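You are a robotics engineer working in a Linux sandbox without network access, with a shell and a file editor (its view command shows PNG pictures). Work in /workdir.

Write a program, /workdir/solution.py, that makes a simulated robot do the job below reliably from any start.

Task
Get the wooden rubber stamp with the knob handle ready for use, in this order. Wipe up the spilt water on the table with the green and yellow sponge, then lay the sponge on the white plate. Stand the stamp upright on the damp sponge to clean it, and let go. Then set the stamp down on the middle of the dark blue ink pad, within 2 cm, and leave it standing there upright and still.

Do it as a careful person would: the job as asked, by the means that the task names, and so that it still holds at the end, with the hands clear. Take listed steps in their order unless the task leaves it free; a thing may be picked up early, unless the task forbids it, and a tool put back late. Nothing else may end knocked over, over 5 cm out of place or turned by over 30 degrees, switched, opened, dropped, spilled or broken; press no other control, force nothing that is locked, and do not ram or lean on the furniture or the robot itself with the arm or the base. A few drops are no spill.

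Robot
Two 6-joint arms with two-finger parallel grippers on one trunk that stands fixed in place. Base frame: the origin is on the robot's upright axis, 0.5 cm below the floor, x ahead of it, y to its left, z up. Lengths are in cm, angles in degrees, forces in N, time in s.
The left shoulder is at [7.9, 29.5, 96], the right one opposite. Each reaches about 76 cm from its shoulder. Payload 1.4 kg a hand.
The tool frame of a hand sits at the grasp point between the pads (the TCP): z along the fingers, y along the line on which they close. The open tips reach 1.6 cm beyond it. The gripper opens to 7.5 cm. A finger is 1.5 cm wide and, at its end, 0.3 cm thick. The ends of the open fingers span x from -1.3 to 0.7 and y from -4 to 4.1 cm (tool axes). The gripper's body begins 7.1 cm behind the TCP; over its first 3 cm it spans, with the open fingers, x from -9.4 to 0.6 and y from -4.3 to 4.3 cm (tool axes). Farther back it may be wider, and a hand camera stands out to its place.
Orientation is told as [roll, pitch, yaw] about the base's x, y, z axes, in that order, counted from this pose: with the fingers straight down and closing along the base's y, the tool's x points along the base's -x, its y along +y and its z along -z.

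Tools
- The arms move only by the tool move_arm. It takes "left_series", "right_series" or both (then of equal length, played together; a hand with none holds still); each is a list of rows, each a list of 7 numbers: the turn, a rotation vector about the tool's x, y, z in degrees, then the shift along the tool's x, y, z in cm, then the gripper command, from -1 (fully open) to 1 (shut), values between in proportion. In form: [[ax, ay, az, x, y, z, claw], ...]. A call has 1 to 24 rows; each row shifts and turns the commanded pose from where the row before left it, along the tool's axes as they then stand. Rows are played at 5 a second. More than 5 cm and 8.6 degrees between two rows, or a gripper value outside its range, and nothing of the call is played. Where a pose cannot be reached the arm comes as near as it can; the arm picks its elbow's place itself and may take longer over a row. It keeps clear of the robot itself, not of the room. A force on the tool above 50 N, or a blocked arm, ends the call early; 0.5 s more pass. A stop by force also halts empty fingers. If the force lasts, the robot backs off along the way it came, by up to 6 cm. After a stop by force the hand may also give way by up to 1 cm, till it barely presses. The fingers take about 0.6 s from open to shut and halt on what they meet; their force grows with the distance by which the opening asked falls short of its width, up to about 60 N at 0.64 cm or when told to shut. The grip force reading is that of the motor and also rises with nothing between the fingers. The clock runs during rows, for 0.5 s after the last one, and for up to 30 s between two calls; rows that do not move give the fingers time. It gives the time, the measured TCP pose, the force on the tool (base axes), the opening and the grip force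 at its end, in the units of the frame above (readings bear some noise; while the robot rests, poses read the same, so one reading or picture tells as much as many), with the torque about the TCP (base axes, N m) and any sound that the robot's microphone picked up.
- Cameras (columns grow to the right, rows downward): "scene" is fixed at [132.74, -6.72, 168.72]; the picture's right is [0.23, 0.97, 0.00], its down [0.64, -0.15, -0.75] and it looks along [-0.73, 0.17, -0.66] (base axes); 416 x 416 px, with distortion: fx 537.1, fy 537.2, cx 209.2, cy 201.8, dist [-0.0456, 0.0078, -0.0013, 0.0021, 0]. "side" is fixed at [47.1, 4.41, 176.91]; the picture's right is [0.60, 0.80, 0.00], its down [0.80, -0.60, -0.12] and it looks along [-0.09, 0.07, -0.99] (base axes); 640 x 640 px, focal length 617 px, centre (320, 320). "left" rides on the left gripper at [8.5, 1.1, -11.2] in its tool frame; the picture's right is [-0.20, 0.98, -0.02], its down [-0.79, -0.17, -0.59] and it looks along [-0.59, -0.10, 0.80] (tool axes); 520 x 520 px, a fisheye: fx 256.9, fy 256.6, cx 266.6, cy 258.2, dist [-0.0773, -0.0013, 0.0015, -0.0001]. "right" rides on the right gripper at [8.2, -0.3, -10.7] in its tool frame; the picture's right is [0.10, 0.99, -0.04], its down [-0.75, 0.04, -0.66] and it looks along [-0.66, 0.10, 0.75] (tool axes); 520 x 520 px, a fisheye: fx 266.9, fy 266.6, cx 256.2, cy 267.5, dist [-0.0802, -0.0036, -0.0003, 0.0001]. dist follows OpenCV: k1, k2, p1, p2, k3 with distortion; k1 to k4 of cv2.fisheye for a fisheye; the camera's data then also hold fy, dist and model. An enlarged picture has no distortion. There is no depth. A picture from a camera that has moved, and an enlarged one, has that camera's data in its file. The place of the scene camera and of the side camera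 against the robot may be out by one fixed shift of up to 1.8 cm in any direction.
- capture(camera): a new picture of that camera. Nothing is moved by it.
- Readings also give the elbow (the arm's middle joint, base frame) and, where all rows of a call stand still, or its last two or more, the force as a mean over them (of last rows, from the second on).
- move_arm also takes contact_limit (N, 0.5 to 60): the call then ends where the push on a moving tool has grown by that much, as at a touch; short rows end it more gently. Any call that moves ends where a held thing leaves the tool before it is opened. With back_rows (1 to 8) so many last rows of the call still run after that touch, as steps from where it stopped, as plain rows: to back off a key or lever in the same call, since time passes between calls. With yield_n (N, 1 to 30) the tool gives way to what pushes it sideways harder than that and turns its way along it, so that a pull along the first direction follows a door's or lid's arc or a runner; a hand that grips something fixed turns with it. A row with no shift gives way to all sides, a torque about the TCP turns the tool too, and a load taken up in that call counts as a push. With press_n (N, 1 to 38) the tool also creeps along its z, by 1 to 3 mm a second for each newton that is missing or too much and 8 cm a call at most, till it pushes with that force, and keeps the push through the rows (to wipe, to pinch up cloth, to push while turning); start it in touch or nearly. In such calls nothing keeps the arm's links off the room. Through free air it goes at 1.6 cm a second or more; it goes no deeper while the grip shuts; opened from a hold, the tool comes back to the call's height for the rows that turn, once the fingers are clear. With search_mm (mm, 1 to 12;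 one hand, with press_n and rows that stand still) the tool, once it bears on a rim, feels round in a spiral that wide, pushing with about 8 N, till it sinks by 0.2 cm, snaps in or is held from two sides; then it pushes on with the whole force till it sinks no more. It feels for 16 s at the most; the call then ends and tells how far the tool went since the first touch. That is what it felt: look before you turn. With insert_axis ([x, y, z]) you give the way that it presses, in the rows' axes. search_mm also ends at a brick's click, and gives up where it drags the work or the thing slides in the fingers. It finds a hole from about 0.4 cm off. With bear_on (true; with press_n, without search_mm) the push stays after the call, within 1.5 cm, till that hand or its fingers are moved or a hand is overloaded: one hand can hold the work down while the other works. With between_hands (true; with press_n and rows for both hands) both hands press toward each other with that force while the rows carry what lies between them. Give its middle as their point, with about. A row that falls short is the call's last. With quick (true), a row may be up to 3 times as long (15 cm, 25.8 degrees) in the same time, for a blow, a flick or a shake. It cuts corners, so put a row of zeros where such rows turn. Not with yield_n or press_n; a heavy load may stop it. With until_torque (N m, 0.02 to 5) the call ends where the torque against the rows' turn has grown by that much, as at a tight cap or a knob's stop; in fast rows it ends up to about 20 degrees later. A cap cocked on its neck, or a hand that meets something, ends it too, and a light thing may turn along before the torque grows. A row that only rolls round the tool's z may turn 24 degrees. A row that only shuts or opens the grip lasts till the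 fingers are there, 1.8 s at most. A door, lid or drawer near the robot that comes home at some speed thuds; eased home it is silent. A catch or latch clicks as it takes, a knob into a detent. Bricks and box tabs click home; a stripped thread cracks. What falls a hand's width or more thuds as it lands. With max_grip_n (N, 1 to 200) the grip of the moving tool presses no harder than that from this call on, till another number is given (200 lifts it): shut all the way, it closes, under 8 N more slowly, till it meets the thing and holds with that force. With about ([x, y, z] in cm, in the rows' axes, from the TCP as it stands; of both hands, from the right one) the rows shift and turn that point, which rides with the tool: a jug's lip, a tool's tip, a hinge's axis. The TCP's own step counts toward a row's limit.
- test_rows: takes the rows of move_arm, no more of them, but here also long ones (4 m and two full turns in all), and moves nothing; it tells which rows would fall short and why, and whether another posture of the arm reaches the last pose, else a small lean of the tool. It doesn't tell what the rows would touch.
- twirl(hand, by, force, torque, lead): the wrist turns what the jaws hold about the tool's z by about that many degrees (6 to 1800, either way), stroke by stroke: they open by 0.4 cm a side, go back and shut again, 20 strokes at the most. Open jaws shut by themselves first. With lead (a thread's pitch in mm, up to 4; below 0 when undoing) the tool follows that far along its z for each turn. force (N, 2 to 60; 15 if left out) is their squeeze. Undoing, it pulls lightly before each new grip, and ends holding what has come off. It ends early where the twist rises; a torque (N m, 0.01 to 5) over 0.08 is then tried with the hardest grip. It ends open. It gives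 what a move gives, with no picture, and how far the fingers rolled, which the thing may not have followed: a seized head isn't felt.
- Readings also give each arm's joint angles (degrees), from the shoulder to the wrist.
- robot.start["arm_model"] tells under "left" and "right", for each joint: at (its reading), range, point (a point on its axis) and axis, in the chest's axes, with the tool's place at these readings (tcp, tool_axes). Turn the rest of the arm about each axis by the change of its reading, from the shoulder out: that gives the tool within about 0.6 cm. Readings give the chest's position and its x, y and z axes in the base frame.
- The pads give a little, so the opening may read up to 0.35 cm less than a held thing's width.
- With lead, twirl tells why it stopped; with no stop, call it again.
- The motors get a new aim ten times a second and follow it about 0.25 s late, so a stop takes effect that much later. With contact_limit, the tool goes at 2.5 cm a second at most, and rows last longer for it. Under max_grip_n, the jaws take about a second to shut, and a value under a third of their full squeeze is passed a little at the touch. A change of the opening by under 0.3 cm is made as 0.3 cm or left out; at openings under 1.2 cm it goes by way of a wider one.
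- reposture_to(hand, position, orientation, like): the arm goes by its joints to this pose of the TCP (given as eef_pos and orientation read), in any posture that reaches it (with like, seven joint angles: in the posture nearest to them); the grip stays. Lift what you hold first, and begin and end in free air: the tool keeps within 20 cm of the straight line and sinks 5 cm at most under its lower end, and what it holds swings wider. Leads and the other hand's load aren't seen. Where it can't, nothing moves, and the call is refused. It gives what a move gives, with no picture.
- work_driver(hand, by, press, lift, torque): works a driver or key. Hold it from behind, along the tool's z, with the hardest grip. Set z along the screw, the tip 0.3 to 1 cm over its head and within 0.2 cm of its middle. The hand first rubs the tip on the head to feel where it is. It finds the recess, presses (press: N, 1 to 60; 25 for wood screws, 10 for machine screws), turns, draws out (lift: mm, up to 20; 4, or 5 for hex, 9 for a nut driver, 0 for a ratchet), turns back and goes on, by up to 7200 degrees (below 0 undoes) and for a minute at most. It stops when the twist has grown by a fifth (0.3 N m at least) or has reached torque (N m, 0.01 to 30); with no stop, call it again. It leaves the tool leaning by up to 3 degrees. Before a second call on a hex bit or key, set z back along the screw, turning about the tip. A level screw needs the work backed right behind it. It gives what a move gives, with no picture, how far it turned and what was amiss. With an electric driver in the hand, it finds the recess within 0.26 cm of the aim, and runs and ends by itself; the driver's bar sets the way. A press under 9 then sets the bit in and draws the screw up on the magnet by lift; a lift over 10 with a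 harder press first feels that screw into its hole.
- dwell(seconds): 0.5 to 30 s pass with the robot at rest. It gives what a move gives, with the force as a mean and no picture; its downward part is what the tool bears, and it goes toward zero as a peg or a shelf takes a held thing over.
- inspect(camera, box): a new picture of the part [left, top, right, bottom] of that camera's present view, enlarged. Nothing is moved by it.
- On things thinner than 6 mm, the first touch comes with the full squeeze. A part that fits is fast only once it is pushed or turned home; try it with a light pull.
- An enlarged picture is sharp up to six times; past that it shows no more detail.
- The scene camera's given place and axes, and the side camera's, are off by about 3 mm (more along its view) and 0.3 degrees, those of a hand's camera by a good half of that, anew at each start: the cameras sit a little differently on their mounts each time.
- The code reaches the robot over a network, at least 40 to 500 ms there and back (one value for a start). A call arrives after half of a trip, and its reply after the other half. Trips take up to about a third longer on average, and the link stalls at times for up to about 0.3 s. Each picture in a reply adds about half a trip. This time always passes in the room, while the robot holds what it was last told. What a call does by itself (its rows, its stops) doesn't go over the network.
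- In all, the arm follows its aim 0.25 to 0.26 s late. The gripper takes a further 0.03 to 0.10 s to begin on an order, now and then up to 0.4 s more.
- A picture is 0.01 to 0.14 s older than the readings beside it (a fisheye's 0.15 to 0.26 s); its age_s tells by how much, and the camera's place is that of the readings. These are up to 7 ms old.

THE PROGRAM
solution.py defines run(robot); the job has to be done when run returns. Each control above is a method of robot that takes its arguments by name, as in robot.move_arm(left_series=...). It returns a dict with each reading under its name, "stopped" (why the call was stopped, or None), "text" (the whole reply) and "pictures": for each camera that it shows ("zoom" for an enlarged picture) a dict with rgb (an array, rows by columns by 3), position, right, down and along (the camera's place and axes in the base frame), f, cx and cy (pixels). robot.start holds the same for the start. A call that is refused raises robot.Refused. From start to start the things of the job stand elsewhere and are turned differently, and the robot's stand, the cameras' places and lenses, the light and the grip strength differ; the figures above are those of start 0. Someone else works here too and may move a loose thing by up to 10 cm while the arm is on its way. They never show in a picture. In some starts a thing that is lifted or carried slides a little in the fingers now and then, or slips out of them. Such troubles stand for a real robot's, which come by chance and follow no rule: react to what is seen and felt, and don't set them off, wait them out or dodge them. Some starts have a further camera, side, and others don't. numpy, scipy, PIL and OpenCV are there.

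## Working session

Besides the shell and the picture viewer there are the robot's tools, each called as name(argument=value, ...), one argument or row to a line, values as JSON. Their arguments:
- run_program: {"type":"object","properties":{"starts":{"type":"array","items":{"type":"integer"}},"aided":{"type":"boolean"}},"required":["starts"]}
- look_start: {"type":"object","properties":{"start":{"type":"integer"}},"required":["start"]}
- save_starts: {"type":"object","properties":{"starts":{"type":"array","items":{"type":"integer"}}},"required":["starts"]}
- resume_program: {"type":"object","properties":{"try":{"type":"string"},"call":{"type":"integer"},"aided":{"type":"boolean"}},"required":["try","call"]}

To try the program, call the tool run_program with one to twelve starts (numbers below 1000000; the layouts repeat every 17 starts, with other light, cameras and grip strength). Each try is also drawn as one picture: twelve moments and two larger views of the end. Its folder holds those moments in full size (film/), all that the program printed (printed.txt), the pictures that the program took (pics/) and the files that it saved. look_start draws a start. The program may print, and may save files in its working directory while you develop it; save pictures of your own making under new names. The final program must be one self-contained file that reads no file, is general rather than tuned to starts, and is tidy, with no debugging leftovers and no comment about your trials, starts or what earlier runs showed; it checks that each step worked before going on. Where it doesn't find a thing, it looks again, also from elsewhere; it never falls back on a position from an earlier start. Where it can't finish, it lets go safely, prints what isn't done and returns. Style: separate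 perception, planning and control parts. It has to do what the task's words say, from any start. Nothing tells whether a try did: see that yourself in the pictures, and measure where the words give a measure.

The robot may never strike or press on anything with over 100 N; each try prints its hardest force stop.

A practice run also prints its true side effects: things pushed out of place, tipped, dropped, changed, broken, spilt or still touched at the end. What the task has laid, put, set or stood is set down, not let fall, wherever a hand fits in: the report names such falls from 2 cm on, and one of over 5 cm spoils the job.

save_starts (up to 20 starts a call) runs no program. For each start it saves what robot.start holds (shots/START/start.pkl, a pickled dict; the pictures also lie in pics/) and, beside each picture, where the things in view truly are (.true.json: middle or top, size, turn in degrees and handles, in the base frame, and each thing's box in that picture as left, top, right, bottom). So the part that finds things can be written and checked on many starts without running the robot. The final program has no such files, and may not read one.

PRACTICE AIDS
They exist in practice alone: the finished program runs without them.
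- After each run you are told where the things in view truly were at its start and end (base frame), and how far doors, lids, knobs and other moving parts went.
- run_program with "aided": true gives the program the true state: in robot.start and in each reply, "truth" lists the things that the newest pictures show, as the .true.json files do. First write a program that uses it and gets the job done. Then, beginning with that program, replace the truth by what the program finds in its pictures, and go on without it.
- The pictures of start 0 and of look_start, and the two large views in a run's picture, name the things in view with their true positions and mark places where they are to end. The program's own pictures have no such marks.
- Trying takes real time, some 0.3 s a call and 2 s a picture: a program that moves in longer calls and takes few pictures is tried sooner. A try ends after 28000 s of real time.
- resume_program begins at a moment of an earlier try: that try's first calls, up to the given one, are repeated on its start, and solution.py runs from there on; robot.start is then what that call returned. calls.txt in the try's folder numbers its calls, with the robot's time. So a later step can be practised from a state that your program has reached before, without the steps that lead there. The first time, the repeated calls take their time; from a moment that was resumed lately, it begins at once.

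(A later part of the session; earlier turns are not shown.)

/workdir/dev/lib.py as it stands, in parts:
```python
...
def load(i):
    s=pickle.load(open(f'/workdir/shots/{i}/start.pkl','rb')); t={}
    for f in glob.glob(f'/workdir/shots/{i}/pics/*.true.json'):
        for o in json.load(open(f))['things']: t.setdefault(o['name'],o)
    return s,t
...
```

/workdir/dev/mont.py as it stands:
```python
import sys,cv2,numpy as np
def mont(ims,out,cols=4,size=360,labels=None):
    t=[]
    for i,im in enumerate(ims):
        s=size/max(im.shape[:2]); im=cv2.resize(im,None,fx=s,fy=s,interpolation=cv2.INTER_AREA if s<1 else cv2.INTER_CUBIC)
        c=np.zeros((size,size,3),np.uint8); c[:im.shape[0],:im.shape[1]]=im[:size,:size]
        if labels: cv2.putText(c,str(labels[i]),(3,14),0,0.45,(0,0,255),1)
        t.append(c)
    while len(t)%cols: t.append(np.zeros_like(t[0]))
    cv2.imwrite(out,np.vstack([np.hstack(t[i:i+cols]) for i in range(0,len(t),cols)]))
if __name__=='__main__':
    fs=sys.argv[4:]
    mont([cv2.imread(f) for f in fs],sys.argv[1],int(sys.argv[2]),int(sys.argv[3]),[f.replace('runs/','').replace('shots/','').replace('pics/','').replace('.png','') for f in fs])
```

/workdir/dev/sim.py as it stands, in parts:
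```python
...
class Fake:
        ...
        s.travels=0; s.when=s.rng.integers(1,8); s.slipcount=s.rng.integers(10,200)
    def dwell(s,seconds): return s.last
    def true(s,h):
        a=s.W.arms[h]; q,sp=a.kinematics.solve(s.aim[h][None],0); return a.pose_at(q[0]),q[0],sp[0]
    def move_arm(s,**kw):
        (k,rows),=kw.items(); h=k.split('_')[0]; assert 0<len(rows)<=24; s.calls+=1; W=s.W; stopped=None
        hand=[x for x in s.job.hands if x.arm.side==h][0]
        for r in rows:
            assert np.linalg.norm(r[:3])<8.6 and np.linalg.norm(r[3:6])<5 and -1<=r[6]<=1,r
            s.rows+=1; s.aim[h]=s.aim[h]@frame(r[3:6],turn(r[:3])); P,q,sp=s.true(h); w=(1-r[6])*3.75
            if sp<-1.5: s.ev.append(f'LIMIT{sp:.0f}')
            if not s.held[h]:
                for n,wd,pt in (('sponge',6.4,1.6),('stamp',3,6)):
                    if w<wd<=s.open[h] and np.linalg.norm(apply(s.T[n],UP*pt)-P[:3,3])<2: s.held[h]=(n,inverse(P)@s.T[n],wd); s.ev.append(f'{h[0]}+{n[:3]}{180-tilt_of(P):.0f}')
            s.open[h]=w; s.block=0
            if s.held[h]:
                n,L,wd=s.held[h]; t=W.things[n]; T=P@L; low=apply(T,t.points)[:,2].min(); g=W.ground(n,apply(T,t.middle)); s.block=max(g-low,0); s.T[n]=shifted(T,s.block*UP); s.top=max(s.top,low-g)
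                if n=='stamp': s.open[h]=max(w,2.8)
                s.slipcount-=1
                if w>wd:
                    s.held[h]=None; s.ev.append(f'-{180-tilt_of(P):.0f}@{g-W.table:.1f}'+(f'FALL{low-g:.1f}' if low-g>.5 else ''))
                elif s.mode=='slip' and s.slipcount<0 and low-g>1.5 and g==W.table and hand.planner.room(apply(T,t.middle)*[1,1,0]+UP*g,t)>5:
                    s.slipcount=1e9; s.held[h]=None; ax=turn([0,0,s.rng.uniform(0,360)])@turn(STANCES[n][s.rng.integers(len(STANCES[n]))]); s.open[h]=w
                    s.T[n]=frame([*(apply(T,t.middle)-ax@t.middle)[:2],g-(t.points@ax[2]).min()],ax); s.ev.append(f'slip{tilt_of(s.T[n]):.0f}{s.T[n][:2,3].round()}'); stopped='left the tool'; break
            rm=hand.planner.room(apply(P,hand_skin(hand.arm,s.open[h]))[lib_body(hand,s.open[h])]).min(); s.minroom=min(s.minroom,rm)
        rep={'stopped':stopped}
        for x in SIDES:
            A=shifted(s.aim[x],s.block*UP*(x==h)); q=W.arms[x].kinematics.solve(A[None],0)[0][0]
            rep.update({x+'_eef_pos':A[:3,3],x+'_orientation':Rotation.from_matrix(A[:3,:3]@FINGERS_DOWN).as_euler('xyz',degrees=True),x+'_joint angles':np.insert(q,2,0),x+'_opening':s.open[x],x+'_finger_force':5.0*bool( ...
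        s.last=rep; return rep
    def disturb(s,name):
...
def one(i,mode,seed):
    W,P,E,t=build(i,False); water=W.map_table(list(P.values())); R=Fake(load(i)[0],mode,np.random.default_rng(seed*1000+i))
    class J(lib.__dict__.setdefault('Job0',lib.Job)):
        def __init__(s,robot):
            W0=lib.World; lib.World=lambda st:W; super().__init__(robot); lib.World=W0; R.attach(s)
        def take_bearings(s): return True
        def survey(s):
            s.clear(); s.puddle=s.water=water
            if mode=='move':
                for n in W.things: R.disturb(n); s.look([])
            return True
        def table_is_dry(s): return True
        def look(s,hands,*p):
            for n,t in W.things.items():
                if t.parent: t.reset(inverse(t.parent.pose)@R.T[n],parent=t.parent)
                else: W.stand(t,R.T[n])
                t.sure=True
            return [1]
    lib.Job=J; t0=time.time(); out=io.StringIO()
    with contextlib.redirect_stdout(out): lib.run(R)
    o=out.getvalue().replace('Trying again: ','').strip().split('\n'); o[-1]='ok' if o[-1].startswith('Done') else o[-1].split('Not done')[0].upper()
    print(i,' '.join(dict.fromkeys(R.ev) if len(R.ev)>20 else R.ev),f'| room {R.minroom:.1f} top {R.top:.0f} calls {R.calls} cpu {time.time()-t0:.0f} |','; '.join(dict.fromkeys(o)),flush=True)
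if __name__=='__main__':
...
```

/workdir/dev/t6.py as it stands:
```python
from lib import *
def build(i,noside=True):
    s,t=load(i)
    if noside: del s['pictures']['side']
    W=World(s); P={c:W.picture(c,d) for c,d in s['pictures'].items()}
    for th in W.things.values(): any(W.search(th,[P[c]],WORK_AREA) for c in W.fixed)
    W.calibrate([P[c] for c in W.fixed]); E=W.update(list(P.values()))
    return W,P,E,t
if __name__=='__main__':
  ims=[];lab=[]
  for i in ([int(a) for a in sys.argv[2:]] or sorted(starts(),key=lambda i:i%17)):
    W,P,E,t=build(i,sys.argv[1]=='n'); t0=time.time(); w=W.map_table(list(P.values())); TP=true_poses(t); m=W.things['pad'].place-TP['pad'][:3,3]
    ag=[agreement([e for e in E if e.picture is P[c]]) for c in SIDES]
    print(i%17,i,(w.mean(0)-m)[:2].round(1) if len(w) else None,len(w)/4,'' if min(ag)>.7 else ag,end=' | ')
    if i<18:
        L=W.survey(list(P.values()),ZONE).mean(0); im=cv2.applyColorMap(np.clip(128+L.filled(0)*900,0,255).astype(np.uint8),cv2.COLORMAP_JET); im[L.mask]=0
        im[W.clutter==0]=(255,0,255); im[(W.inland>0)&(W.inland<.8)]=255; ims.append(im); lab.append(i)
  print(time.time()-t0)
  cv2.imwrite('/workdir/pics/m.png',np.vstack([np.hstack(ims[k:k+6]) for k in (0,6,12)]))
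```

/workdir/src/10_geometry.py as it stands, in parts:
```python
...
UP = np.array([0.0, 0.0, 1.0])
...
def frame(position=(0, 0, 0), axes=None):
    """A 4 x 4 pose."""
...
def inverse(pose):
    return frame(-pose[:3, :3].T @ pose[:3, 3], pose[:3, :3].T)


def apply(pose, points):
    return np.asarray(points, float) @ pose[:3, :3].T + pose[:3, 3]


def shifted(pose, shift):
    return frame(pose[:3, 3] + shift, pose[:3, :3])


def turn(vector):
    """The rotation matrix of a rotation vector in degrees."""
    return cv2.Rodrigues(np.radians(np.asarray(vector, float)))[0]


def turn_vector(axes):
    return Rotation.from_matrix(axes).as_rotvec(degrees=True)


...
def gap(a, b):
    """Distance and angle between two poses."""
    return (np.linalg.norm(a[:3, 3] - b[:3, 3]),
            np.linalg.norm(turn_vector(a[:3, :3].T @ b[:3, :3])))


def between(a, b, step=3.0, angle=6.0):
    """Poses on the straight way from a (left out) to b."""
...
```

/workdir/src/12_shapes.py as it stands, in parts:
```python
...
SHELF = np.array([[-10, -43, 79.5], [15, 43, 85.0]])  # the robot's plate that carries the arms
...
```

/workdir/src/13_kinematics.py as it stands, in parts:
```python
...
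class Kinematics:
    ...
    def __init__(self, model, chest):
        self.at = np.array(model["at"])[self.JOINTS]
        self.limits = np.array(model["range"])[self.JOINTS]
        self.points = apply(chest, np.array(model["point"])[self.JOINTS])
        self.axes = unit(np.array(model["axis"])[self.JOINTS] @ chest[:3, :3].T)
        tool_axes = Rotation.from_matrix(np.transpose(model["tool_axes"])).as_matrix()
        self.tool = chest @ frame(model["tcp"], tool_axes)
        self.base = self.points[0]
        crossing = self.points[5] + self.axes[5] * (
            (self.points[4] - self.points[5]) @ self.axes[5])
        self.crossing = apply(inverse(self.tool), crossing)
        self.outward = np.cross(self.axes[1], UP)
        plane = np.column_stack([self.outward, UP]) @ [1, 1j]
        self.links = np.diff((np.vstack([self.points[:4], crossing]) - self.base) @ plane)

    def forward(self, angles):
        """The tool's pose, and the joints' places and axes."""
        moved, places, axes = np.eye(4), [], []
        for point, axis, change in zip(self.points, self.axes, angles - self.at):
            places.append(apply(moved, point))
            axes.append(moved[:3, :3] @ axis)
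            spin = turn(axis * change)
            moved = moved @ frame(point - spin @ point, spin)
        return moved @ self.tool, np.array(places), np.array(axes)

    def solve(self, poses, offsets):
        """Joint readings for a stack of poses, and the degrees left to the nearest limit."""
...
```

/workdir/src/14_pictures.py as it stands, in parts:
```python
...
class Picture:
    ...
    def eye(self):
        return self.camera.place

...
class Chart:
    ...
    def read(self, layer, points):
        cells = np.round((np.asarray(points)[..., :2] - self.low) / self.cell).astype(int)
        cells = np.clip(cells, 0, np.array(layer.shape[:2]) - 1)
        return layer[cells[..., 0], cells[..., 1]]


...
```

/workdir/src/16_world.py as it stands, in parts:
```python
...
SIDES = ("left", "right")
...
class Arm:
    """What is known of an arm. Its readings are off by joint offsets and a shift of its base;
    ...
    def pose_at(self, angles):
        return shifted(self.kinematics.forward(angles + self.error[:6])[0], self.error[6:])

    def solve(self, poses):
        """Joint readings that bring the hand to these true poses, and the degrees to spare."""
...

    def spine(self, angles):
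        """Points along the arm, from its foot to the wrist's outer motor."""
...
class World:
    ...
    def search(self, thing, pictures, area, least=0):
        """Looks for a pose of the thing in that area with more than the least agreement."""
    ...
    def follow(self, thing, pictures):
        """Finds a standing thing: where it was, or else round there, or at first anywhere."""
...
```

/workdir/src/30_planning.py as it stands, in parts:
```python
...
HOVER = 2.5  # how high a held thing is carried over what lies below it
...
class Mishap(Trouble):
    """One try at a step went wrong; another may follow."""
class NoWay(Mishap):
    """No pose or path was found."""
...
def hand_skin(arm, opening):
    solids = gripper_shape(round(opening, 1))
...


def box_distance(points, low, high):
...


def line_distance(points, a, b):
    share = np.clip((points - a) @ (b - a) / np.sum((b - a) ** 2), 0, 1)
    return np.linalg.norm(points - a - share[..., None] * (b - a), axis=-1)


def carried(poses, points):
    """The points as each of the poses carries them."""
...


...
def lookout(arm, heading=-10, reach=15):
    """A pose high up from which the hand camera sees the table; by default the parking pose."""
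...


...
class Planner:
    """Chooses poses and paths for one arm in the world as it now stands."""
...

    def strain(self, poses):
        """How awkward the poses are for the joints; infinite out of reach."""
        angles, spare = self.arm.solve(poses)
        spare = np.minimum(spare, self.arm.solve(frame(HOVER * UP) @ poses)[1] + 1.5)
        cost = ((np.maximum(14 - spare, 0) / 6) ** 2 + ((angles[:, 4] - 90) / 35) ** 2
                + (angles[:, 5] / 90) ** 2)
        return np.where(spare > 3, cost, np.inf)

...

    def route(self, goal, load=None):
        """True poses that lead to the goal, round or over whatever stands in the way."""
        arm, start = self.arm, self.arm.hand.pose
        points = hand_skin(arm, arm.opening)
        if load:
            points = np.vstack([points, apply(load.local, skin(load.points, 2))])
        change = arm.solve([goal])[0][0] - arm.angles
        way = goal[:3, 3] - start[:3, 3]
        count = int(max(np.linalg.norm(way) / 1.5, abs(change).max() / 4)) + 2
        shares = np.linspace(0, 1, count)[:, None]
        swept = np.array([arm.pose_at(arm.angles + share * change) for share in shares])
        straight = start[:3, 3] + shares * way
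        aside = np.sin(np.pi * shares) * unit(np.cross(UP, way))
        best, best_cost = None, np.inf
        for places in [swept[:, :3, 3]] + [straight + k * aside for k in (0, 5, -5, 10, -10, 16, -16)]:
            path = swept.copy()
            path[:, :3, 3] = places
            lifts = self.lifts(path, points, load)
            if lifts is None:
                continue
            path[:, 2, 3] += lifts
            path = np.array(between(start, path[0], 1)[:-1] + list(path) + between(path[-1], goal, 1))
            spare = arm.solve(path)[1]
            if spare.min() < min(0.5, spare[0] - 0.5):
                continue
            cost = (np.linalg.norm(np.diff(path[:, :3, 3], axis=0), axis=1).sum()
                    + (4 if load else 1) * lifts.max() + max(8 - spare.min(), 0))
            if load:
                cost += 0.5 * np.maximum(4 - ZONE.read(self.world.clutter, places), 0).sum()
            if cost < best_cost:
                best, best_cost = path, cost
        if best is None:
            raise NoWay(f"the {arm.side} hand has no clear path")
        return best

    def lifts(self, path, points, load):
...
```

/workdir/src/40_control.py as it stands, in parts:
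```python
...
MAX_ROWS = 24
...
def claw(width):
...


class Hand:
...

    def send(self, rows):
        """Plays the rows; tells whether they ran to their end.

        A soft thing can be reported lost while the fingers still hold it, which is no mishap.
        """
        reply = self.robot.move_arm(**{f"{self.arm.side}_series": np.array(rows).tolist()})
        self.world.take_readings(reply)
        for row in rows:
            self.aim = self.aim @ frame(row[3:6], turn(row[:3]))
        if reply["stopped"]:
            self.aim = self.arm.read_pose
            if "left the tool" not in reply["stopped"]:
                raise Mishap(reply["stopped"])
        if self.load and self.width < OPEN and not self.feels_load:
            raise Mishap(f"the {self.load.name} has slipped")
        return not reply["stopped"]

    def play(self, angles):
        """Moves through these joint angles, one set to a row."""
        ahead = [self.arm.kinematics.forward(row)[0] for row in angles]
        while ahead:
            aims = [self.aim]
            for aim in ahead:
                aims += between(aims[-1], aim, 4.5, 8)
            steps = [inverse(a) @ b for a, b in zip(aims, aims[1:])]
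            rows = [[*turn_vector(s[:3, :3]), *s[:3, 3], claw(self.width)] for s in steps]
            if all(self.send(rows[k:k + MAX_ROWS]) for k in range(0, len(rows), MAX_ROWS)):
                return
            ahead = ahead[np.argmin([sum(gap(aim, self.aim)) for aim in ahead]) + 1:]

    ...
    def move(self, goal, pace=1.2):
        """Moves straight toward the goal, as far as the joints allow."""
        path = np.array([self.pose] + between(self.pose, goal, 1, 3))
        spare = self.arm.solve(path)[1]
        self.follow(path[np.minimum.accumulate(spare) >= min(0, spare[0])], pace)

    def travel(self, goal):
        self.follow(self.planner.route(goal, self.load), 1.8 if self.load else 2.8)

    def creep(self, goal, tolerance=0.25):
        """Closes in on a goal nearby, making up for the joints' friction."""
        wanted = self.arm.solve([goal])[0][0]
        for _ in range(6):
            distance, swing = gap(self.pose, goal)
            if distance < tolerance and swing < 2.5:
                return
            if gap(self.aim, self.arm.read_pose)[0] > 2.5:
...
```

```bash
cd /workdir/dev && cat > t21.py <<'E'
from lib import *
import pickle,re,collections
np.set_printoptions(precision=1,suppress=True,linewidth=200)
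def data():
    B=[];F=[]
    for r in ('014_start134','014_start0'):
        st,out=pickle.load(open(f'../runs/{r}/selfcol.pkl','rb')); arms={s:Arm(s,st) for s in SIDES}
        for side,qs,rep in out:
            a=arms[side]; m=re.search(r'\(row (\d+).*?short by ([\d.]+) cm',rep['text'])
            if not m: F+=[(a,q) for q in qs[4::4]]; continue
            k=int(m[1]); d=gap(a.pose_at(qs[k]),a.pose_at(qs[k-1]))[0]; s=np.clip(float(m[2])/d,0,1)
            B.append((a,qs[k]+s*(qs[k-1]-qs[k]))); F+=[(a,q) for q in qs[max(k-3,0):k]]
    return B,F
SK={}
def feats(a,q):
    if a not in SK: SK[a]=hand_skin(a,7.5)
    P=a.pose_at(q); sp=a.spine(q); cam=apply(P,a.housing.mean(0)); sk=apply(P,SK[a])
    return [box_distance(sk,*SHELF).min(), line_distance(cam,sp[0],sp[1]), line_distance(cam,sp[1],sp[2]), line_distance(cam,sp[3],sp[4]),line_distance(sk[:-10],sp[0],sp[1]).min(),line_distance(sk[:-10],sp[1],sp[2]).min(), sp[2][0]]
if __name__=='__main__':
    B,F=data(); FB=np.array([feats(*b) for b in B]); FF=np.array([feats(*b) for b in F])
    print('shelf camfoot camupper camfore bodyfoot bodyupper elbowx')
    print('free min',FF.min(0)); print('free 1%',np.percentile(FF,1,axis=0))
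    for b,f in list(zip(B,FB))[::7]: print(b[0].side[0],b[1],f)
E
python3 t21.py
```

```text
shelf camfoot camupper camfore bodyfoot bodyupper elbowx
free min [  0.1   3.    3.   12.9   3.3   3.4 -14.2]
free 1% [ 1.1  6.4  5.9 14.4  5.1  5.1 -9.4]
l [ 46.2  -7.  150.6   2.8  63.3 -31.8] [ 2.  18.  18.6 19.1 15.1 14.7  5.1]
l [-42.2 -28.4 161.5  38.9  43.7 -74.6] [ 0.3 12.8 14.5 20.8  6.8  7.3 -1.8]
l [-28.4 -14.9 150.6  34.8  97.6  40.8] [ 2.   9.7  9.8 18.3 10.5 10.5  1.8]
l [ 49.9 -11.9 145.5  44.3 107.5  57.9] [ 1.8 12.6 12.6 19.   9.9 10.5  3.8]
l [ 50.9   6.  133.6  33.6  88.7  15. ] [ 1.9 12.5 12.5 17.9 19.3 18.9  9. ]
l [ 65.7 -24.8 139.9  48.3  87.4  -6.6] [ 4.   6.6  6.5 17.8 13.7 13.7  2.3]
l [ 49.6 -27.4 141.4  42.8  91.4   1.9] [ 4.6  6.2  6.2 17.9 14.5 14.5 -0.6]
l [ 59.9  -1.6 135.   45.4 108.4  41.6] [ 1.8 12.6 12.6 18.8 14.8 14.9  6.6]
l [ -0.1 -23.6 153.3  42.8  83.  -48.6] [ 2.1 11.6 11.6 18.4  7.4  7.4 -2.6]
l [ 47.4 -17.7 142.7  42.2  83.6 -26.1] [ 0.9  9.8  9.8 18.2 12.5 12.5  1.9]
l [ 38.8  25.5 130.9  22.9  29.5 -88.5] [ 1.4 30.9 32.7 21.2 23.4 20.8 16.4]
l [ 43.8   0.1 140.3  36.6  86.   53.3] [ 1.5 15.9 15.9 17.6 14.  14.7  7.5]
l [  8.5 -27.2 160.2  31.   54.8 -61.6] [ 1.7 13.4 14.5 20.2  8.4  8.7 -4. ]
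l [ 57.6 -36.4 141.2  58.5 106.7  29.8] [ 5.6  6.1  5.8 18.   9.6  9.6 -1.3]
r [ 51.4  30.3 102.4  54.6  41.5 -92.3] [ 1.3 36.4 35.3 21.1 27.5 23.  15.5]
r [ 59.4  25.5 125.1  -0.2 125.9  38.1] [ 1.3 28.8 29.7 19.3 26.6 23.9 12.8]
r [-34.6 -12.9 148.1  41.5  86.4  40.4] [ 2.2  9.5  9.5 17.8  9.8  9.8  2.8]
r [-12.8  -7.7 143.1  39.2  87.9   9.4] [ 6.3  5.8  5.8 17.9 14.1 14.1  4.5]
r [ 69.3  -9.  138.6  55.5  92.6 -26.5] [ 0.9 10.7 10.1 17.4 10.4 10.5  5.2]
r [ 14.7 -19.9 138.9  48.9  88.1   4.7] [ 7.9  6.   5.7 17.6 14.  14.  -0.8]
r [ 50.    3.6 127.7  43.2  83.6  14.8] [ 1.3 12.3 12.1 17.8 19.5 19.5  8.3]
r [ 54.1  17.4 142.4 -10.4  75.  -23.7] [ 0.4 21.8 23.6 18.6 19.7 18.9 11.8]
r [ 52.   -0.4 131.5  41.5  85.9 -20.7] [ 1.5 13.2 13.2 18.1 18.  17.9  7.1]
r [ 45.9 -35.5 142.7  53.3  83.5 -17.5] [ 5.2  6.7  6.4 17.8 10.6 10.6 -3.3]
r [ 91.6  15.9 109.8  61.7 135.3  84.9] [ 2.7 26.5 26.2 21.  21.4 21.   5.7]
r [ 17.1 -30.1 144.5  64.4 114.   69.5] [ 3.7 11.  11.  19.7  4.6  4.6 -4.8]
r [ 15.9 -50.9 135.   66.4  95.3   6.2] [ 11.9   8.5   4.7  15.8  10.5  10.5 -11.8]
r [-22.  -63.7 138.8  52.9  76.7 -10.3] [ 15.4   6.4   6.1  17.9  13.2  13.2 -14.1]
r [ 39.4 -25.2 139.2  59.8  87.4 -14.9] [ 4.4  7.9  6.6 17.1 10.2 10.2 -1.2]
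r [ 63.3   1.6 134.9  21.7 100.1  17.8] [ 2.  14.9 14.9 18.1 21.1 19.   7.2]
l [ 58.6   3.  128.1  37.9  81.4 -45.9] [ 1.6 20.4 20.3 18.7 19.8 19.3  7.8]
l [ 68.6   8.6 128.4  13.3 100.   11.2] [ 2.1 19.8 19.8 18.1 24.5 21.7  8.2]
l [ 35.2 -50.5 140.2  46.9 101.5   1.1] [13.8  5.9  5.6 17.7 14.2 14.2 -9. ]
l [ 11.7 -41.2 144.4  66.7 105.8  47.7] [ 5.2  8.9  8.4 18.4  5.   5.  -9.1]
l [ 60.1  20.4 125.5  13.2  90.6   1.5] [ 0.9 20.7 21.  18.  26.4 23.1 11.6]
l [ 33.5 -27.1 148.   53.9  88.   29.2] [ 1.   6.7  6.2 17.5  7.2  7.2 -2.3]
l [ 30.7 -35.7 139.5  70.   90.5  36.5] [ 6.2 11.   8.4 16.3  4.8  4.8 -5.5]
l [ 66.2  15.9 111.6  33.6  88.   -5.6] [ 1.5 21.6 20.9 18.1 29.8 23.9  9.7]
l [ 67.4  -8.8 139.9  32.4 111.5  39.7] [ 1.8 13.2 13.2 19.1 15.8 15.8  5.2]
l [ 54.4  -7.7 135.3  49.3  85.   27.4] [ 1.1 10.2  9.7 17.6 13.7 13.8  5.1]
l [ 48.4  -2.  138.3  43.7  91.4 -37.8] [ 1.3 14.  13.9 18.  13.3 13.6  6.7]
l [-19.9 -10.6 151.3  48.1  52.3 -93. ] [ 1.9 17.6 18.3 20.8  7.6  9.6  3.3]
l [-26.5 -14.3 140.2  48.8  83.4  12.8] [ 4.6  6.   5.6 17.6 12.6 12.6  2. ]
l [ 13.4 -36.7 135.4  64.3  92.4  10.3] [ 9.6  8.1  4.8 16.1 10.7 10.7 -7.4]
r [ 91.5  14.4 111.1  52.5  90.4 -65.9] [ 1.4 28.5 26.7 18.1 22.4 21.9  5.8]
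r [-27.  -45.7 164.6  37.8  59.9 -48.3] [ 2.6  8.5 10.4 19.9  5.6  5.8 -9. ]
r [ 34.9 -41.4 140.6  49.3  83.5 -10.8] [ 8.8  5.8  5.8 18.1 12.9 12.9 -6.7]
r [ 53.4  10.5 119.1  48.2  83.5  25.3] [ 1.5 17.  16.1 17.8 21.5 21.  10.1]
r [ 37.7 -28.  141.2  46.2  96.8  16.5] [ 6.7  6.3  6.3 18.2 12.9 12.9 -2.2]
r [ 65.3  -8.5 134.7  42.1 106.7  36. ] [ 1.3 12.9 12.9 18.9 15.9 15.9  5.2]
r [ 14.4 -17.8 144.4  51.8  86.8  22.1] [ 2.7  6.4  6.2 17.7  9.6  9.6  0.1]
r [ 30.6  -9.1 146.8  39.7  83.9  40.6] [ 1.6 11.2 11.2 17.8 10.7 10.8  4.2]
r [ 64.7  -8.9 153.9  -7.7 118.   21.4] [ 0.4 16.8 17.8 18.8 14.4 14.2  5.1]
r [ 25.1 -53.4 136.3  79.5  80.1 -28.5] [  9.9  11.1   7.1  15.9   5.2   5.2 -11.4]
r [ 59.3  18.6 115.1  24.6  60.3 -46.9] [ 1.4 29.7 29.6 19.8 28.5 23.8 11.3]
r [ 46.5 -34.1 144.   73.  123.1  66.9] [ 5.2  8.3  8.3 20.3  5.1  5.1 -2.8]
r [ 15.6 -39.7 151.8  40.7  78.2 -21.9] [ 5.6  5.5  5.5 18.6  9.4  9.4 -8.3]
r [ 30.   -0.3 162.8 -14.2  54.5 -41.5] [ 0.6 17.1 20.4 19.9 11.3 11.3  7.6]
r [ 23.7 -30.2 137.7  72.4  90.8 -54.9] [ 6.5 15.  14.1 17.6  3.6  3.6 -4.3]
r [ 63.3  13.3 125.2  32.7 100.   48.9] [ 1.7 22.1 22.1 18.8 22.5 20.5  9.6]
```

```bash
cd /workdir && cp -r src /tmp/src_before_selfcol && python3 - <<'E'
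import re
def sub(f,a,b,n=1):
    s=open(f).read(); assert s.count(a)>=1,(f,a); assert n==0 or s.count(a)==n,(f,a,s.count(a)); open(f,'w').write(s.replace(a,b))
K='src/13_kinematics.py'
sub(K,'''    def forward(self, angles):
        """The tool's pose, and the joints' places and axes."""
        moved, places, axes = np.eye(4), [], []
        for point, axis, change in zip(self.points, self.axes, angles - self.at):
            places.append(apply(moved, point))
            axes.append(moved[:3, :3] @ axis)
            spin = turn(axis * change)
            moved = moved @ frame(point - spin @ point, spin)
        return moved @ self.tool, np.array(places), np.array(axes)
''','''    def forward(self, angles):
        """The tool's pose, and the joints' places and axes, for a set of angles or a stack."""
        moved, places, axes = np.eye(4), [], []
        changes = np.radians(angles - self.at).T[..., None, None]
        for point, axis, twist, change in zip(self.points, self.axes, self.twists, changes):
            moved = moved @ (np.eye(4) + np.sin(change) * twist
                             + (1 - np.cos(change)) * (twist @ twist))
            places.append(moved[..., :3, :3] @ point + moved[..., :3, 3])
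            axes.append(moved[..., :3, :3] @ axis)
        return moved @ self.tool, np.array(places), np.array(axes)
''')
sub(K,'''        tool_axes = Rotation.from_matrix(np.transpose(model["tool_axes"])).as_matrix()
        self.tool = chest @ frame(model["tcp"], tool_axes)
''','''        self.twists = np.zeros((6, 4, 4))
        self.twists[:, :3, :3] = np.cross(np.eye(3), self.axes[:, None])
        self.twists[:, :3, 3] = np.cross(self.points, self.axes)
        attitude = Rotation.from_matrix(np.transpose(model["tool_axes"])).as_matrix()
        self.tool = chest @ frame(model["tcp"], attitude)
''')
P='src/30_planning.py'
sub(P,'''    share = np.clip((points - a) @ (b - a) / np.sum((b - a) ** 2), 0, 1)
''','''    share = np.clip(np.sum((points - a) * (b - a), -1) / np.sum((b - a) ** 2, -1), 0, 1)
''')
sub(P,'''    def strain(self, poses):
        """How awkward the poses are for the joints; infinite out of reach."""
        angles, spare = self.arm.solve(poses)
        spare = np.minimum(spare, self.arm.solve(frame(HOVER * UP) @ poses)[1] + 1.5)
''','''    def spare(self, poses):
        """The degrees left till a joint is at its end or the hand is too near the arm's root."""
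        angles, spare = self.arm.solve(poses)
        near = (spare > -5) & (poses[:, 0, 3] < SHELF[1, 0] + 25)
        tools, places, _ = self.arm.kinematics.forward(angles[near])
        points, (foot, shoulder, elbow) = carried(tools, self.open_hand), places[:3, :, None]
        room = np.min([box_distance(points, *SHELF) - 2.2,
                       line_distance(points, foot - 5 * UP, shoulder) - 5.8,
                       line_distance(points, shoulder, elbow) - 4.5], (0, 2))
        spare[near] = np.minimum(spare[near], 6 * room)
        return spare

    def strain(self, poses):
        """How awkward the poses are for the joints; infinite out of reach."""
        angles = self.arm.solve(poses)[0]
        spare = np.minimum(self.spare(poses), self.spare(frame(HOVER * UP) @ poses) + 1.5)
''')
sub(P,'''    def route(self, goal, load=None):
        """True poses that lead to the goal, round or over whatever stands in the way."""''','''    def routes(self, goal, load=None):
        """Paths of true poses to the goal, round or over what stands in the way; the best first."""''')
sub(P,'''        swept = np.array([arm.pose_at(arm.angles + share * change) for share in shares])
''','''        swept = arm.pose_at(arm.angles + shares * change)
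''')
sub(P,'''        best, best_cost = None, np.inf
        for places in [swept[:, :3, 3]] + [straight + k * aside for k in (0, 5, -5, 10, -10, 16, -16)]:
''','''        detours = [straight + bulge * aside for bulge in (0, 5, -5, 10, -10, 16, -16)]
        options = []
        for places in [swept[:, :3, 3]] + detours:
''')
sub(P,'''            path = np.array(between(start, path[0], 1)[:-1] + list(path) + between(path[-1], goal, 1))
            spare = arm.solve(path)[1]
''','''            path = np.array([*between(start, path[0], 1), *path[1:], *between(path[-1], goal, 1)])
            spare = self.spare(path)
''')
sub(P,'''            if cost < best_cost:
                best, best_cost = path, cost
        if best is None:
            raise NoWay(f"the {arm.side} hand has no clear path")
        return best
''','''            options.append((cost, path))
        return [path for _, path in sorted(options, key=lambda option: option[0])]
''')
W='src/16_world.py'
sub(W,'''        return shifted(self.kinematics.forward(angles + self.error[:6])[0], self.error[6:])''','''        return frame(self.error[6:]) @ self.kinematics.forward(angles + self.error[:6])[0]''')
C='src/40_control.py'
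sub(C,'''        if reply["stopped"]:
            self.aim = self.arm.read_pose
            if "left the tool" not in reply["stopped"]:
                raise Mishap(reply["stopped"])
''','''        short = "out of reach" in reply["text"] or gap(self.aim, self.arm.read_pose)[0] > 8
        if reply["stopped"] or short:
            self.aim = self.arm.read_pose
            if "left the tool" not in (reply["stopped"] or ""):
                raise Mishap(reply["stopped"] or f"the {self.arm.side} hand has fallen short")
''')
sub(C,'''        reply = self.robot.move_arm(**{f"{self.arm.side}_series": np.array(rows).tolist()})
''','''        reply = self.robot.move_arm(**self.series(rows))
''')
sub(C,'''    def send(self, rows):''','''    def rows(self, aims):
        """The rows that lead from the present command through these."""
        steps = [inverse(a) @ b for a, b in zip([self.aim, *aims], aims)]
        return [[*turn_vector(step[:3, :3]), *step[:3, 3], claw(self.width)] for step in steps]

    def series(self, rows):
        return {f"{self.arm.side}_series": np.array(rows).tolist()}

    def send(self, rows):''')
sub(C,'''        ahead = [self.arm.kinematics.forward(row)[0] for row in angles]
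''','''        ahead = list(self.arm.kinematics.forward(angles)[0])
''')
sub(C,'''            steps = [inverse(a) @ b for a, b in zip(aims, aims[1:])]
            rows = [[*turn_vector(s[:3, :3]), *s[:3, 3], claw(self.width)] for s in steps]
''','''            rows = self.rows(aims[1:])
''')
sub(C,'''        """Moves straight toward the goal, as far as the joints allow."""
        path = np.array([self.pose] + between(self.pose, goal, 1, 3))
        spare = self.arm.solve(path)[1]
''','''        """Moves straight toward the goal, as far as the arm can."""
        path = np.array([self.pose] + between(self.pose, goal, 1, 3))
        spare = self.planner.spare(path)
''')
sub(C,'''    def travel(self, goal):
        self.follow(self.planner.route(goal, self.load), 1.8 if self.load else 2.8)
''','''    def travel(self, goal):
        """Takes the best route that the robot, too, finds within its reach."""
        for path in self.planner.routes(goal, self.load):
            samples = path[np.linspace(0, len(path) - 1, MAX_ROWS + 1)[1:].astype(int)]
            aims = self.arm.kinematics.forward(self.arm.solve(samples)[0])[0]
            if "fall short" not in self.robot.test_rows(**self.series(self.rows(aims)))["text"]:
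                self.follow(path, 1.8 if self.load else 2.8)
                return
        raise NoWay(f"the {self.arm.side} hand has no clear path")
''')
S='dev/sim.py'
sub(S,"rep={'stopped':stopped}","rep={'stopped':stopped,'text':''}")
sub(S,"    def dwell(s,seconds): return s.last\n","    def dwell(s,seconds): return s.last\n    def test_rows(s,**kw): return {'text':''}\n")
sub(S,"            if sp<-1.5: s.ev.append","            sp=hand.planner.spare(P[None])[0]; s.minspare=min(getattr(s,'minspare',99),sp)\n            if sp<-1.5: s.ev.append")
sub(S,"room {R.minroom:.1f}","room {R.minroom:.1f} spare {R.minspare:.0f}")
E
cd dev && cat > t22.py <<'E'
from t21 import *
B,F=data()
class Wd: pass
PL={}
def spare(a,q):
    if a not in PL:
        p=PL[a]=Planner.__new__(Planner); p.arm=a; p.open_hand=hand_skin(a,7.5); print(a.side,len(p.open_hand),'park',p.spare(np.array([lookout(a),lookout(a,20,34),lookout(a,50,25)])),a.housing.mean(0))
    return PL[a].spare(a.pose_at(q)[None])[0]/6
sb=np.array([spare(*b) for b in B]); print(np.percentile(sb,[0,5,25,50,75,90,95,99,100]))
for i in np.argsort(-sb)[:12]: print(sb[i].round(1),B[i][1],np.array(feats(*B[i])))
E
python3 t22.py; (python3 sim.py plain 0 > /tmp/s0.txt &  python3 sim.py plain 0 15 32 49 66 83 500001 500002 500003 900004 900005 900006 900007 > /tmp/s1.txt; wait); cat /tmp/s0.txt /tmp/s1.txt
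```

```text
left 118 park [15.8 27.9 26.1] [  8.5   1.1 -11.7]
right 118 park [15.7 27.9 26.1] [  9.   -1.4 -12.1]
left 118 park [15.8 27.9 26.1] [  9.2   1.2 -12.2]
right 118 park [15.8 27.9 26.1] [  8.8  -0.5 -11.6]
[-2.9 -1.8 -1.3 -0.9 -0.6 -0.2  0.2  3.   5.5]
5.5 [ 88.6  -3.9 111.   54.9  82.1 -23. ] [10.  19.1 17.4 18.  23.5 21.7  6. ]
5.5 [ 95.2   8.1  99.8  51.1 105.5  34.4] [ 9.9 25.2 22.9 18.8 28.7 22.7  5.5]
5.0 [ 95.7  -5.7 105.   58.3 107.3  35.4] [13.9 20.9 18.7 18.3 24.2 21.8  6. ]
3.2 [ 93.9   0.5 117.7  42.1 101.3  28.4] [ 5.4 18.2 17.7 18.4 23.7 21.4  5.9]
3.0 [ 95.9   3.1  99.   69.7 114.3  67.6] [12.1 26.3 23.8 19.7 22.2 20.7  5.6]
2.8 [ 91.2   9.3 102.9  71.5  92.2 -29.8] [ 8.  22.5 17.5 16.2 20.6 19.5  5.9]
2.7 [ 96.2  24.   91.6  71.5  97.2 -42.4] [ 5.2 28.  21.3 16.5 24.5 21.3  4.6]
2.6 [ 87.    5.6 104.2  72.4 124.1  85.5] [ 9.  26.4 25.3 20.5 20.  19.   6.2]
2.0 [ 98.2  -0.6 109.8  76.2 126.4  89.1] [ 9.7 23.6 23.  20.5 16.7 16.   5.8]
1.9 [101.3  -8.2 129.1  74.7 142.5 106.8] [ 7.5 18.5 18.5 21.2 11.  11.   6.4]
1.8 [ 98.2  31.7  70.5  77.2  89.5 -56.7] [ 8.4 36.6 25.  17.5 30.7 21.   3.8]
1.7 [ 85.3   5.   94.7  78.1 116.1  77.8] [12.9 28.  24.8 19.9 21.8 19.4  6.3]
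0 l+spo45 -45@0.6 l+sta50 -50@3.8 l+sta50 -50@1.4 | room 1.2 spare 4 top 5 calls 59 cpu 9 | ok
1 r+spo28 -28@0.6 r+sta55 -55@3.8 l+sta65 -65@1.4 | room 1.5 spare 5 top 5 calls 63 cpu 10 | ok
2 r+spo28 -28@0.6 l+sta20 -20@0.0 r+sta30 -30@3.8 l+sta65 -65@1.4 | room 1.3 spare 4 top 5 calls 76 cpu 12 | ok
3 r+spo28 -28@0.6 l+sta60 -60@3.8 l+sta60 -60@1.4 | room 1.4 spare 12 top 5 calls 63 cpu 10 | ok
4 l+spo0 -0@0.0 r+spo28 -28@0.6 l+sta20 -20@0.0 r+sta30 -30@3.8 r+sta60 -60@1.4 | room 1.2 spare 9 top 5 calls 91 cpu 13 | ok
5 r+spo28 -28@0.6 l+sta60 -60@3.8 l+sta60 -60@1.4 | room 1.7 spare 9 top 5 calls 62 cpu 10 | ok
6 l+spo0 -0@0.0 r+spo10 -10@0.6 r+sta50 -50@3.8 r+sta45 -45@1.4 | room 1.4 spare 7 top 5 calls 76 cpu 12 | ok
7 l+spo0 -0@0.0 r+spo10 -10@0.6 r+sta10 -10@3.8 l+sta50 -50@1.4 | room -0.8 spare 3 top 5 calls 77 cpu 12 | ok
8 r+spo20 -20@0.6 l+sta45 -45@3.8 r+sta45 -45@1.4 | room 1.3 spare 6 top 5 calls 59 cpu 10 | ok
9 r+spo28 -28@0.6 r+sta60 -60@3.8 r+sta65 -65@1.4 | room 1.4 spare 3 top 5 calls 63 cpu 9 | ok
10 r+spo35 -35@0.6 r+sta38 -38@3.8 l+sta55 -55@1.4 | room 1.2 spare 4 top 5 calls 62 cpu 9 | ok
11 l+spo0 -0@0.0 r+spo20 -20@0.6 r+sta38 -38@3.8 r+sta38 -38@1.4 | room 1.1 spare 3 top 5 calls 75 cpu 11 | ok
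12 r+spo28 -28@0.6 l+sta55 -55@3.8 l+sta55 -55@1.4 | room 1.7 spare 7 top 5 calls 63 cpu 9 | ok
13 r+spo40 -40@0.6 r+sta60 -60@3.8 r+sta50 -50@1.4 | room 1.2 spare 5 top 5 calls 61 cpu 9 | ok
14 r+spo35 -35@0.6 r+sta38 -38@3.8 l+sta55 -55@1.4 | room 1.2 spare 8 top 5 calls 60 cpu 9 | ok
15 l+spo28 -28@0.0 r+spo12 -12@0.6 r+sta55 -55@0.0 r+sta10 -10@3.8 r+sta10 -10@1.4 | room 1.3 spare 9 top 5 calls 90 cpu 12 | ok
16 r+spo28 -28@0.6 l+sta38 -38@3.8 l+sta45 -45@1.4 | room 1.5 spare 9 top 5 calls 59 cpu 9 | ok
15 l+spo28 -28@0.0 r+spo12 -12@0.6 r+sta55 -55@0.0 r+sta10 -10@3.8 r+sta10 -10@1.4 | room 1.3 spare 9 top 5 calls 90 cpu 13 | ok
32 l+spo28 -28@0.0 r+spo12 -12@0.6 r+sta55 -55@0.0 r+sta10 -10@3.8 r+sta10 -10@1.4 | room 1.2 spare 8 top 5 calls 90 cpu 13 | ok
49 l+spo28 -28@0.0 l+spo0 -0@0.6 r+sta55 -55@0.0 r+sta10 -10@3.8 r+sta10 -10@1.4 | room 1.3 spare 6 top 6 calls 90 cpu 13 | ok
66 l+spo28 -28@0.0 r+spo12 -12@0.6 r+sta55 -55@0.0 r+sta10 -10@3.8 r+sta10 -10@1.4 | room 1.3 spare 9 top 5 calls 90 cpu 12 | ok
83 l+spo28 -28@0.0 l+spo0 -0@0.6 r+sta55 -55@0.0 r+sta10 -10@3.8 r+sta10 -10@1.4 | room 1.3 spare 6 top 5 calls 90 cpu 13 | ok
500001 r+spo35 -35@0.6 r+sta38 -38@3.8 l+sta55 -55@1.4 | room 1.2 spare 4 top 5 calls 60 cpu 10 | ok
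500002 l+spo28 -28@0.0 r+spo12 -12@0.6 r+sta55 -55@0.0 l+sta10 -10@3.8 r+sta10 -10@1.4 | room 1.3 spare 6 top 5 calls 90 cpu 13 | ok
500003 r+spo28 -28@0.6 l+sta45 -45@3.8 l+sta45 -45@1.4 | room 1.6 spare 3 top 5 calls 59 cpu 10 | ok
900004 l+spo0 -0@0.0 r+spo10 -10@0.6 r+sta20 -20@3.8 l+sta50 -50@1.4 | room 0.4 spare 1 top 5 calls 77 cpu 12 | ok
900005 r+spo20 -20@0.6 l+sta45 -45@3.8 l+sta45 -45@1.4 | room 1.4 spare 8 top 5 calls 59 cpu 10 | ok
900006 r+spo28 -28@0.6 r+sta60 -60@3.8 r+sta65 -65@1.4 | room 1.4 spare 2 top 5 calls 63 cpu 9 | ok
900007 r+spo35 -35@0.6 r+sta38 -38@3.8 l+sta55 -55@1.4 | room 1.2 spare 8 top 5 calls 62 cpu 10 | ok
```

```bash
cd /workdir && grep -h "Trying" runs/*/debug.txt runs/*/printed.txt | cut -c1-100 | sort | uniq -c | sort -rn | head; cd dev && python3 - <<'E'
s=open('sim.py').read()
s=s.replace("s.minroom=min(s.minroom,rm)\n","""s.minroom=min(s.minroom,rm)
            if rm<0.5 and os.environ.get('V'):
                pts=apply(P,hand_skin(hand.arm,s.open[h])); r_=hand.planner.room(pts); f=sys._getframe(); st=[]
                while f: st.append(f.f_code.co_name); f=f.f_back
                print(h,st[3:9],round(rm,1),P[:3,3],pts[r_.argmin()],hand_skin(hand.arm,s.open[h])[r_.argmin()],[n for n,t in W.things.items() if hand.planner.room(pts,t).min()>r_.min()])
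""")
open('sim.py','w').write(s)
E
V=1 python3 sim.py plain 0 7
```

```text
     11 Trying again: the stamp isn't where it was
     10 Trying again: the right hand is held up
      9 Trying again: the sponge can't be set down as it is held
      4 Trying again: stopped in row 3 (left hand): the held thing left the tool; the commanded pose is now 
      3 Trying again: stopped in row 5 (left hand): the held thing left the tool; the commanded pose is now 
      2 Trying again: the right fingers are held up
      1 Trying again: the stamp isn't in the fingers
      1 Trying again: the stamp doesn't sit well on the pad
      1 Trying again: the sponge doesn't sit well on the plate
      1 Trying again: the plate isn't where it was
7 l+spo0 -0@0.0 r+spo10 -10@0.6 r+sta10 -10@3.8 l+sta50 -50@1.4 | room -0.8 spare 3 top 5 calls 77 cpu 11 | left ['play', 'follow', 'move', 'wipe', 'persist', 'run'] 0.0 [24.69 17.6  78.57] [28.79 11.32 82.07] [-6.  -4.5 -3.5] ['stamp']; left ['play', 'follow', 'move', 'wipe', 'persist', 'run'] -0.6 [24.36 16.71 78.48] [28.46 10.43 81.98] [-6.  -4.5 -3.5] ['stamp']; left ['play', 'follow', 'move', 'wipe', 'persist', 'run'] -0.7 [24.04 15.83 78.39] [28.14  9.55 81.89] [-6.  -4.5 -3.5] ['stamp']; left ['play', 'follow', 'move', 'wipe', 'persist', 'run'] -0.5 [23.71 14.94 78.3 ] [28.49 10.54 81.8 ] [-6.  -2.5 -3.5] ['stamp']; left ['play', 'follow', 'move', 'wipe', 'persist', 'run'] -0.8 [23.39 14.05 78.21] [28.17  9.65 81.71] [-6.  -2.5 -3.5] ['stamp']; left ['play', 'follow', 'move', 'wipe', 'persist', 'run'] -0.3 [23.17 13.46 78.15] [27.96  9.06 81.65] [-6.  -2.5 -3.5] ['stamp']; left ['play', 'follow', 'move', 'wipe', 'persist', 'run'] -0.1 [23.06 13.16 78.12] [27.84  8.76 81.62] [-6.  -2.5 -3.5] ['stamp']; left ['play', 'follow', 'move', 'wipe',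 'persist', 'run'] -0.3 [23.18 13.46 78.27] [27.96  9.05 81.77] [-6.  -2.5 -3.5] ['stamp']; left ['play', 'follow', 'move', 'wipe', 'persist', 'run'] -0.8 [23.39 14.04 78.55] [28.18  9.64 82.05] [-6.  -2.5 -3.5] ['stamp']; left ['play', 'follow', 'move', 'wipe', 'persist', 'run'] -0.5 [23.72 14.92 78.97] [28.5  10.52 82.47] [-6.  -2.5 -3.5] ['stamp']; left ['play', 'follow', 'move', 'wipe', 'persist', 'run'] -0.7 [24.05 15.81 78.94] [28.14  9.53 82.44] [-6.  -4.5 -3.5] ['stamp']; left ['play', 'follow', 'move', 'wipe', 'persist', 'run'] -0.6 [24.37 16.7  78.85] [28.46 10.42 82.35] [-6.  -4.5 -3.5] ['stamp']; left ['play', 'follow', 'move', 'wipe', 'persist', 'run'] 0.0 [24.69 17.6  78.76] [28.79 11.31 82.26] [-6.  -4.5 -3.5] ['stamp']; ok
```

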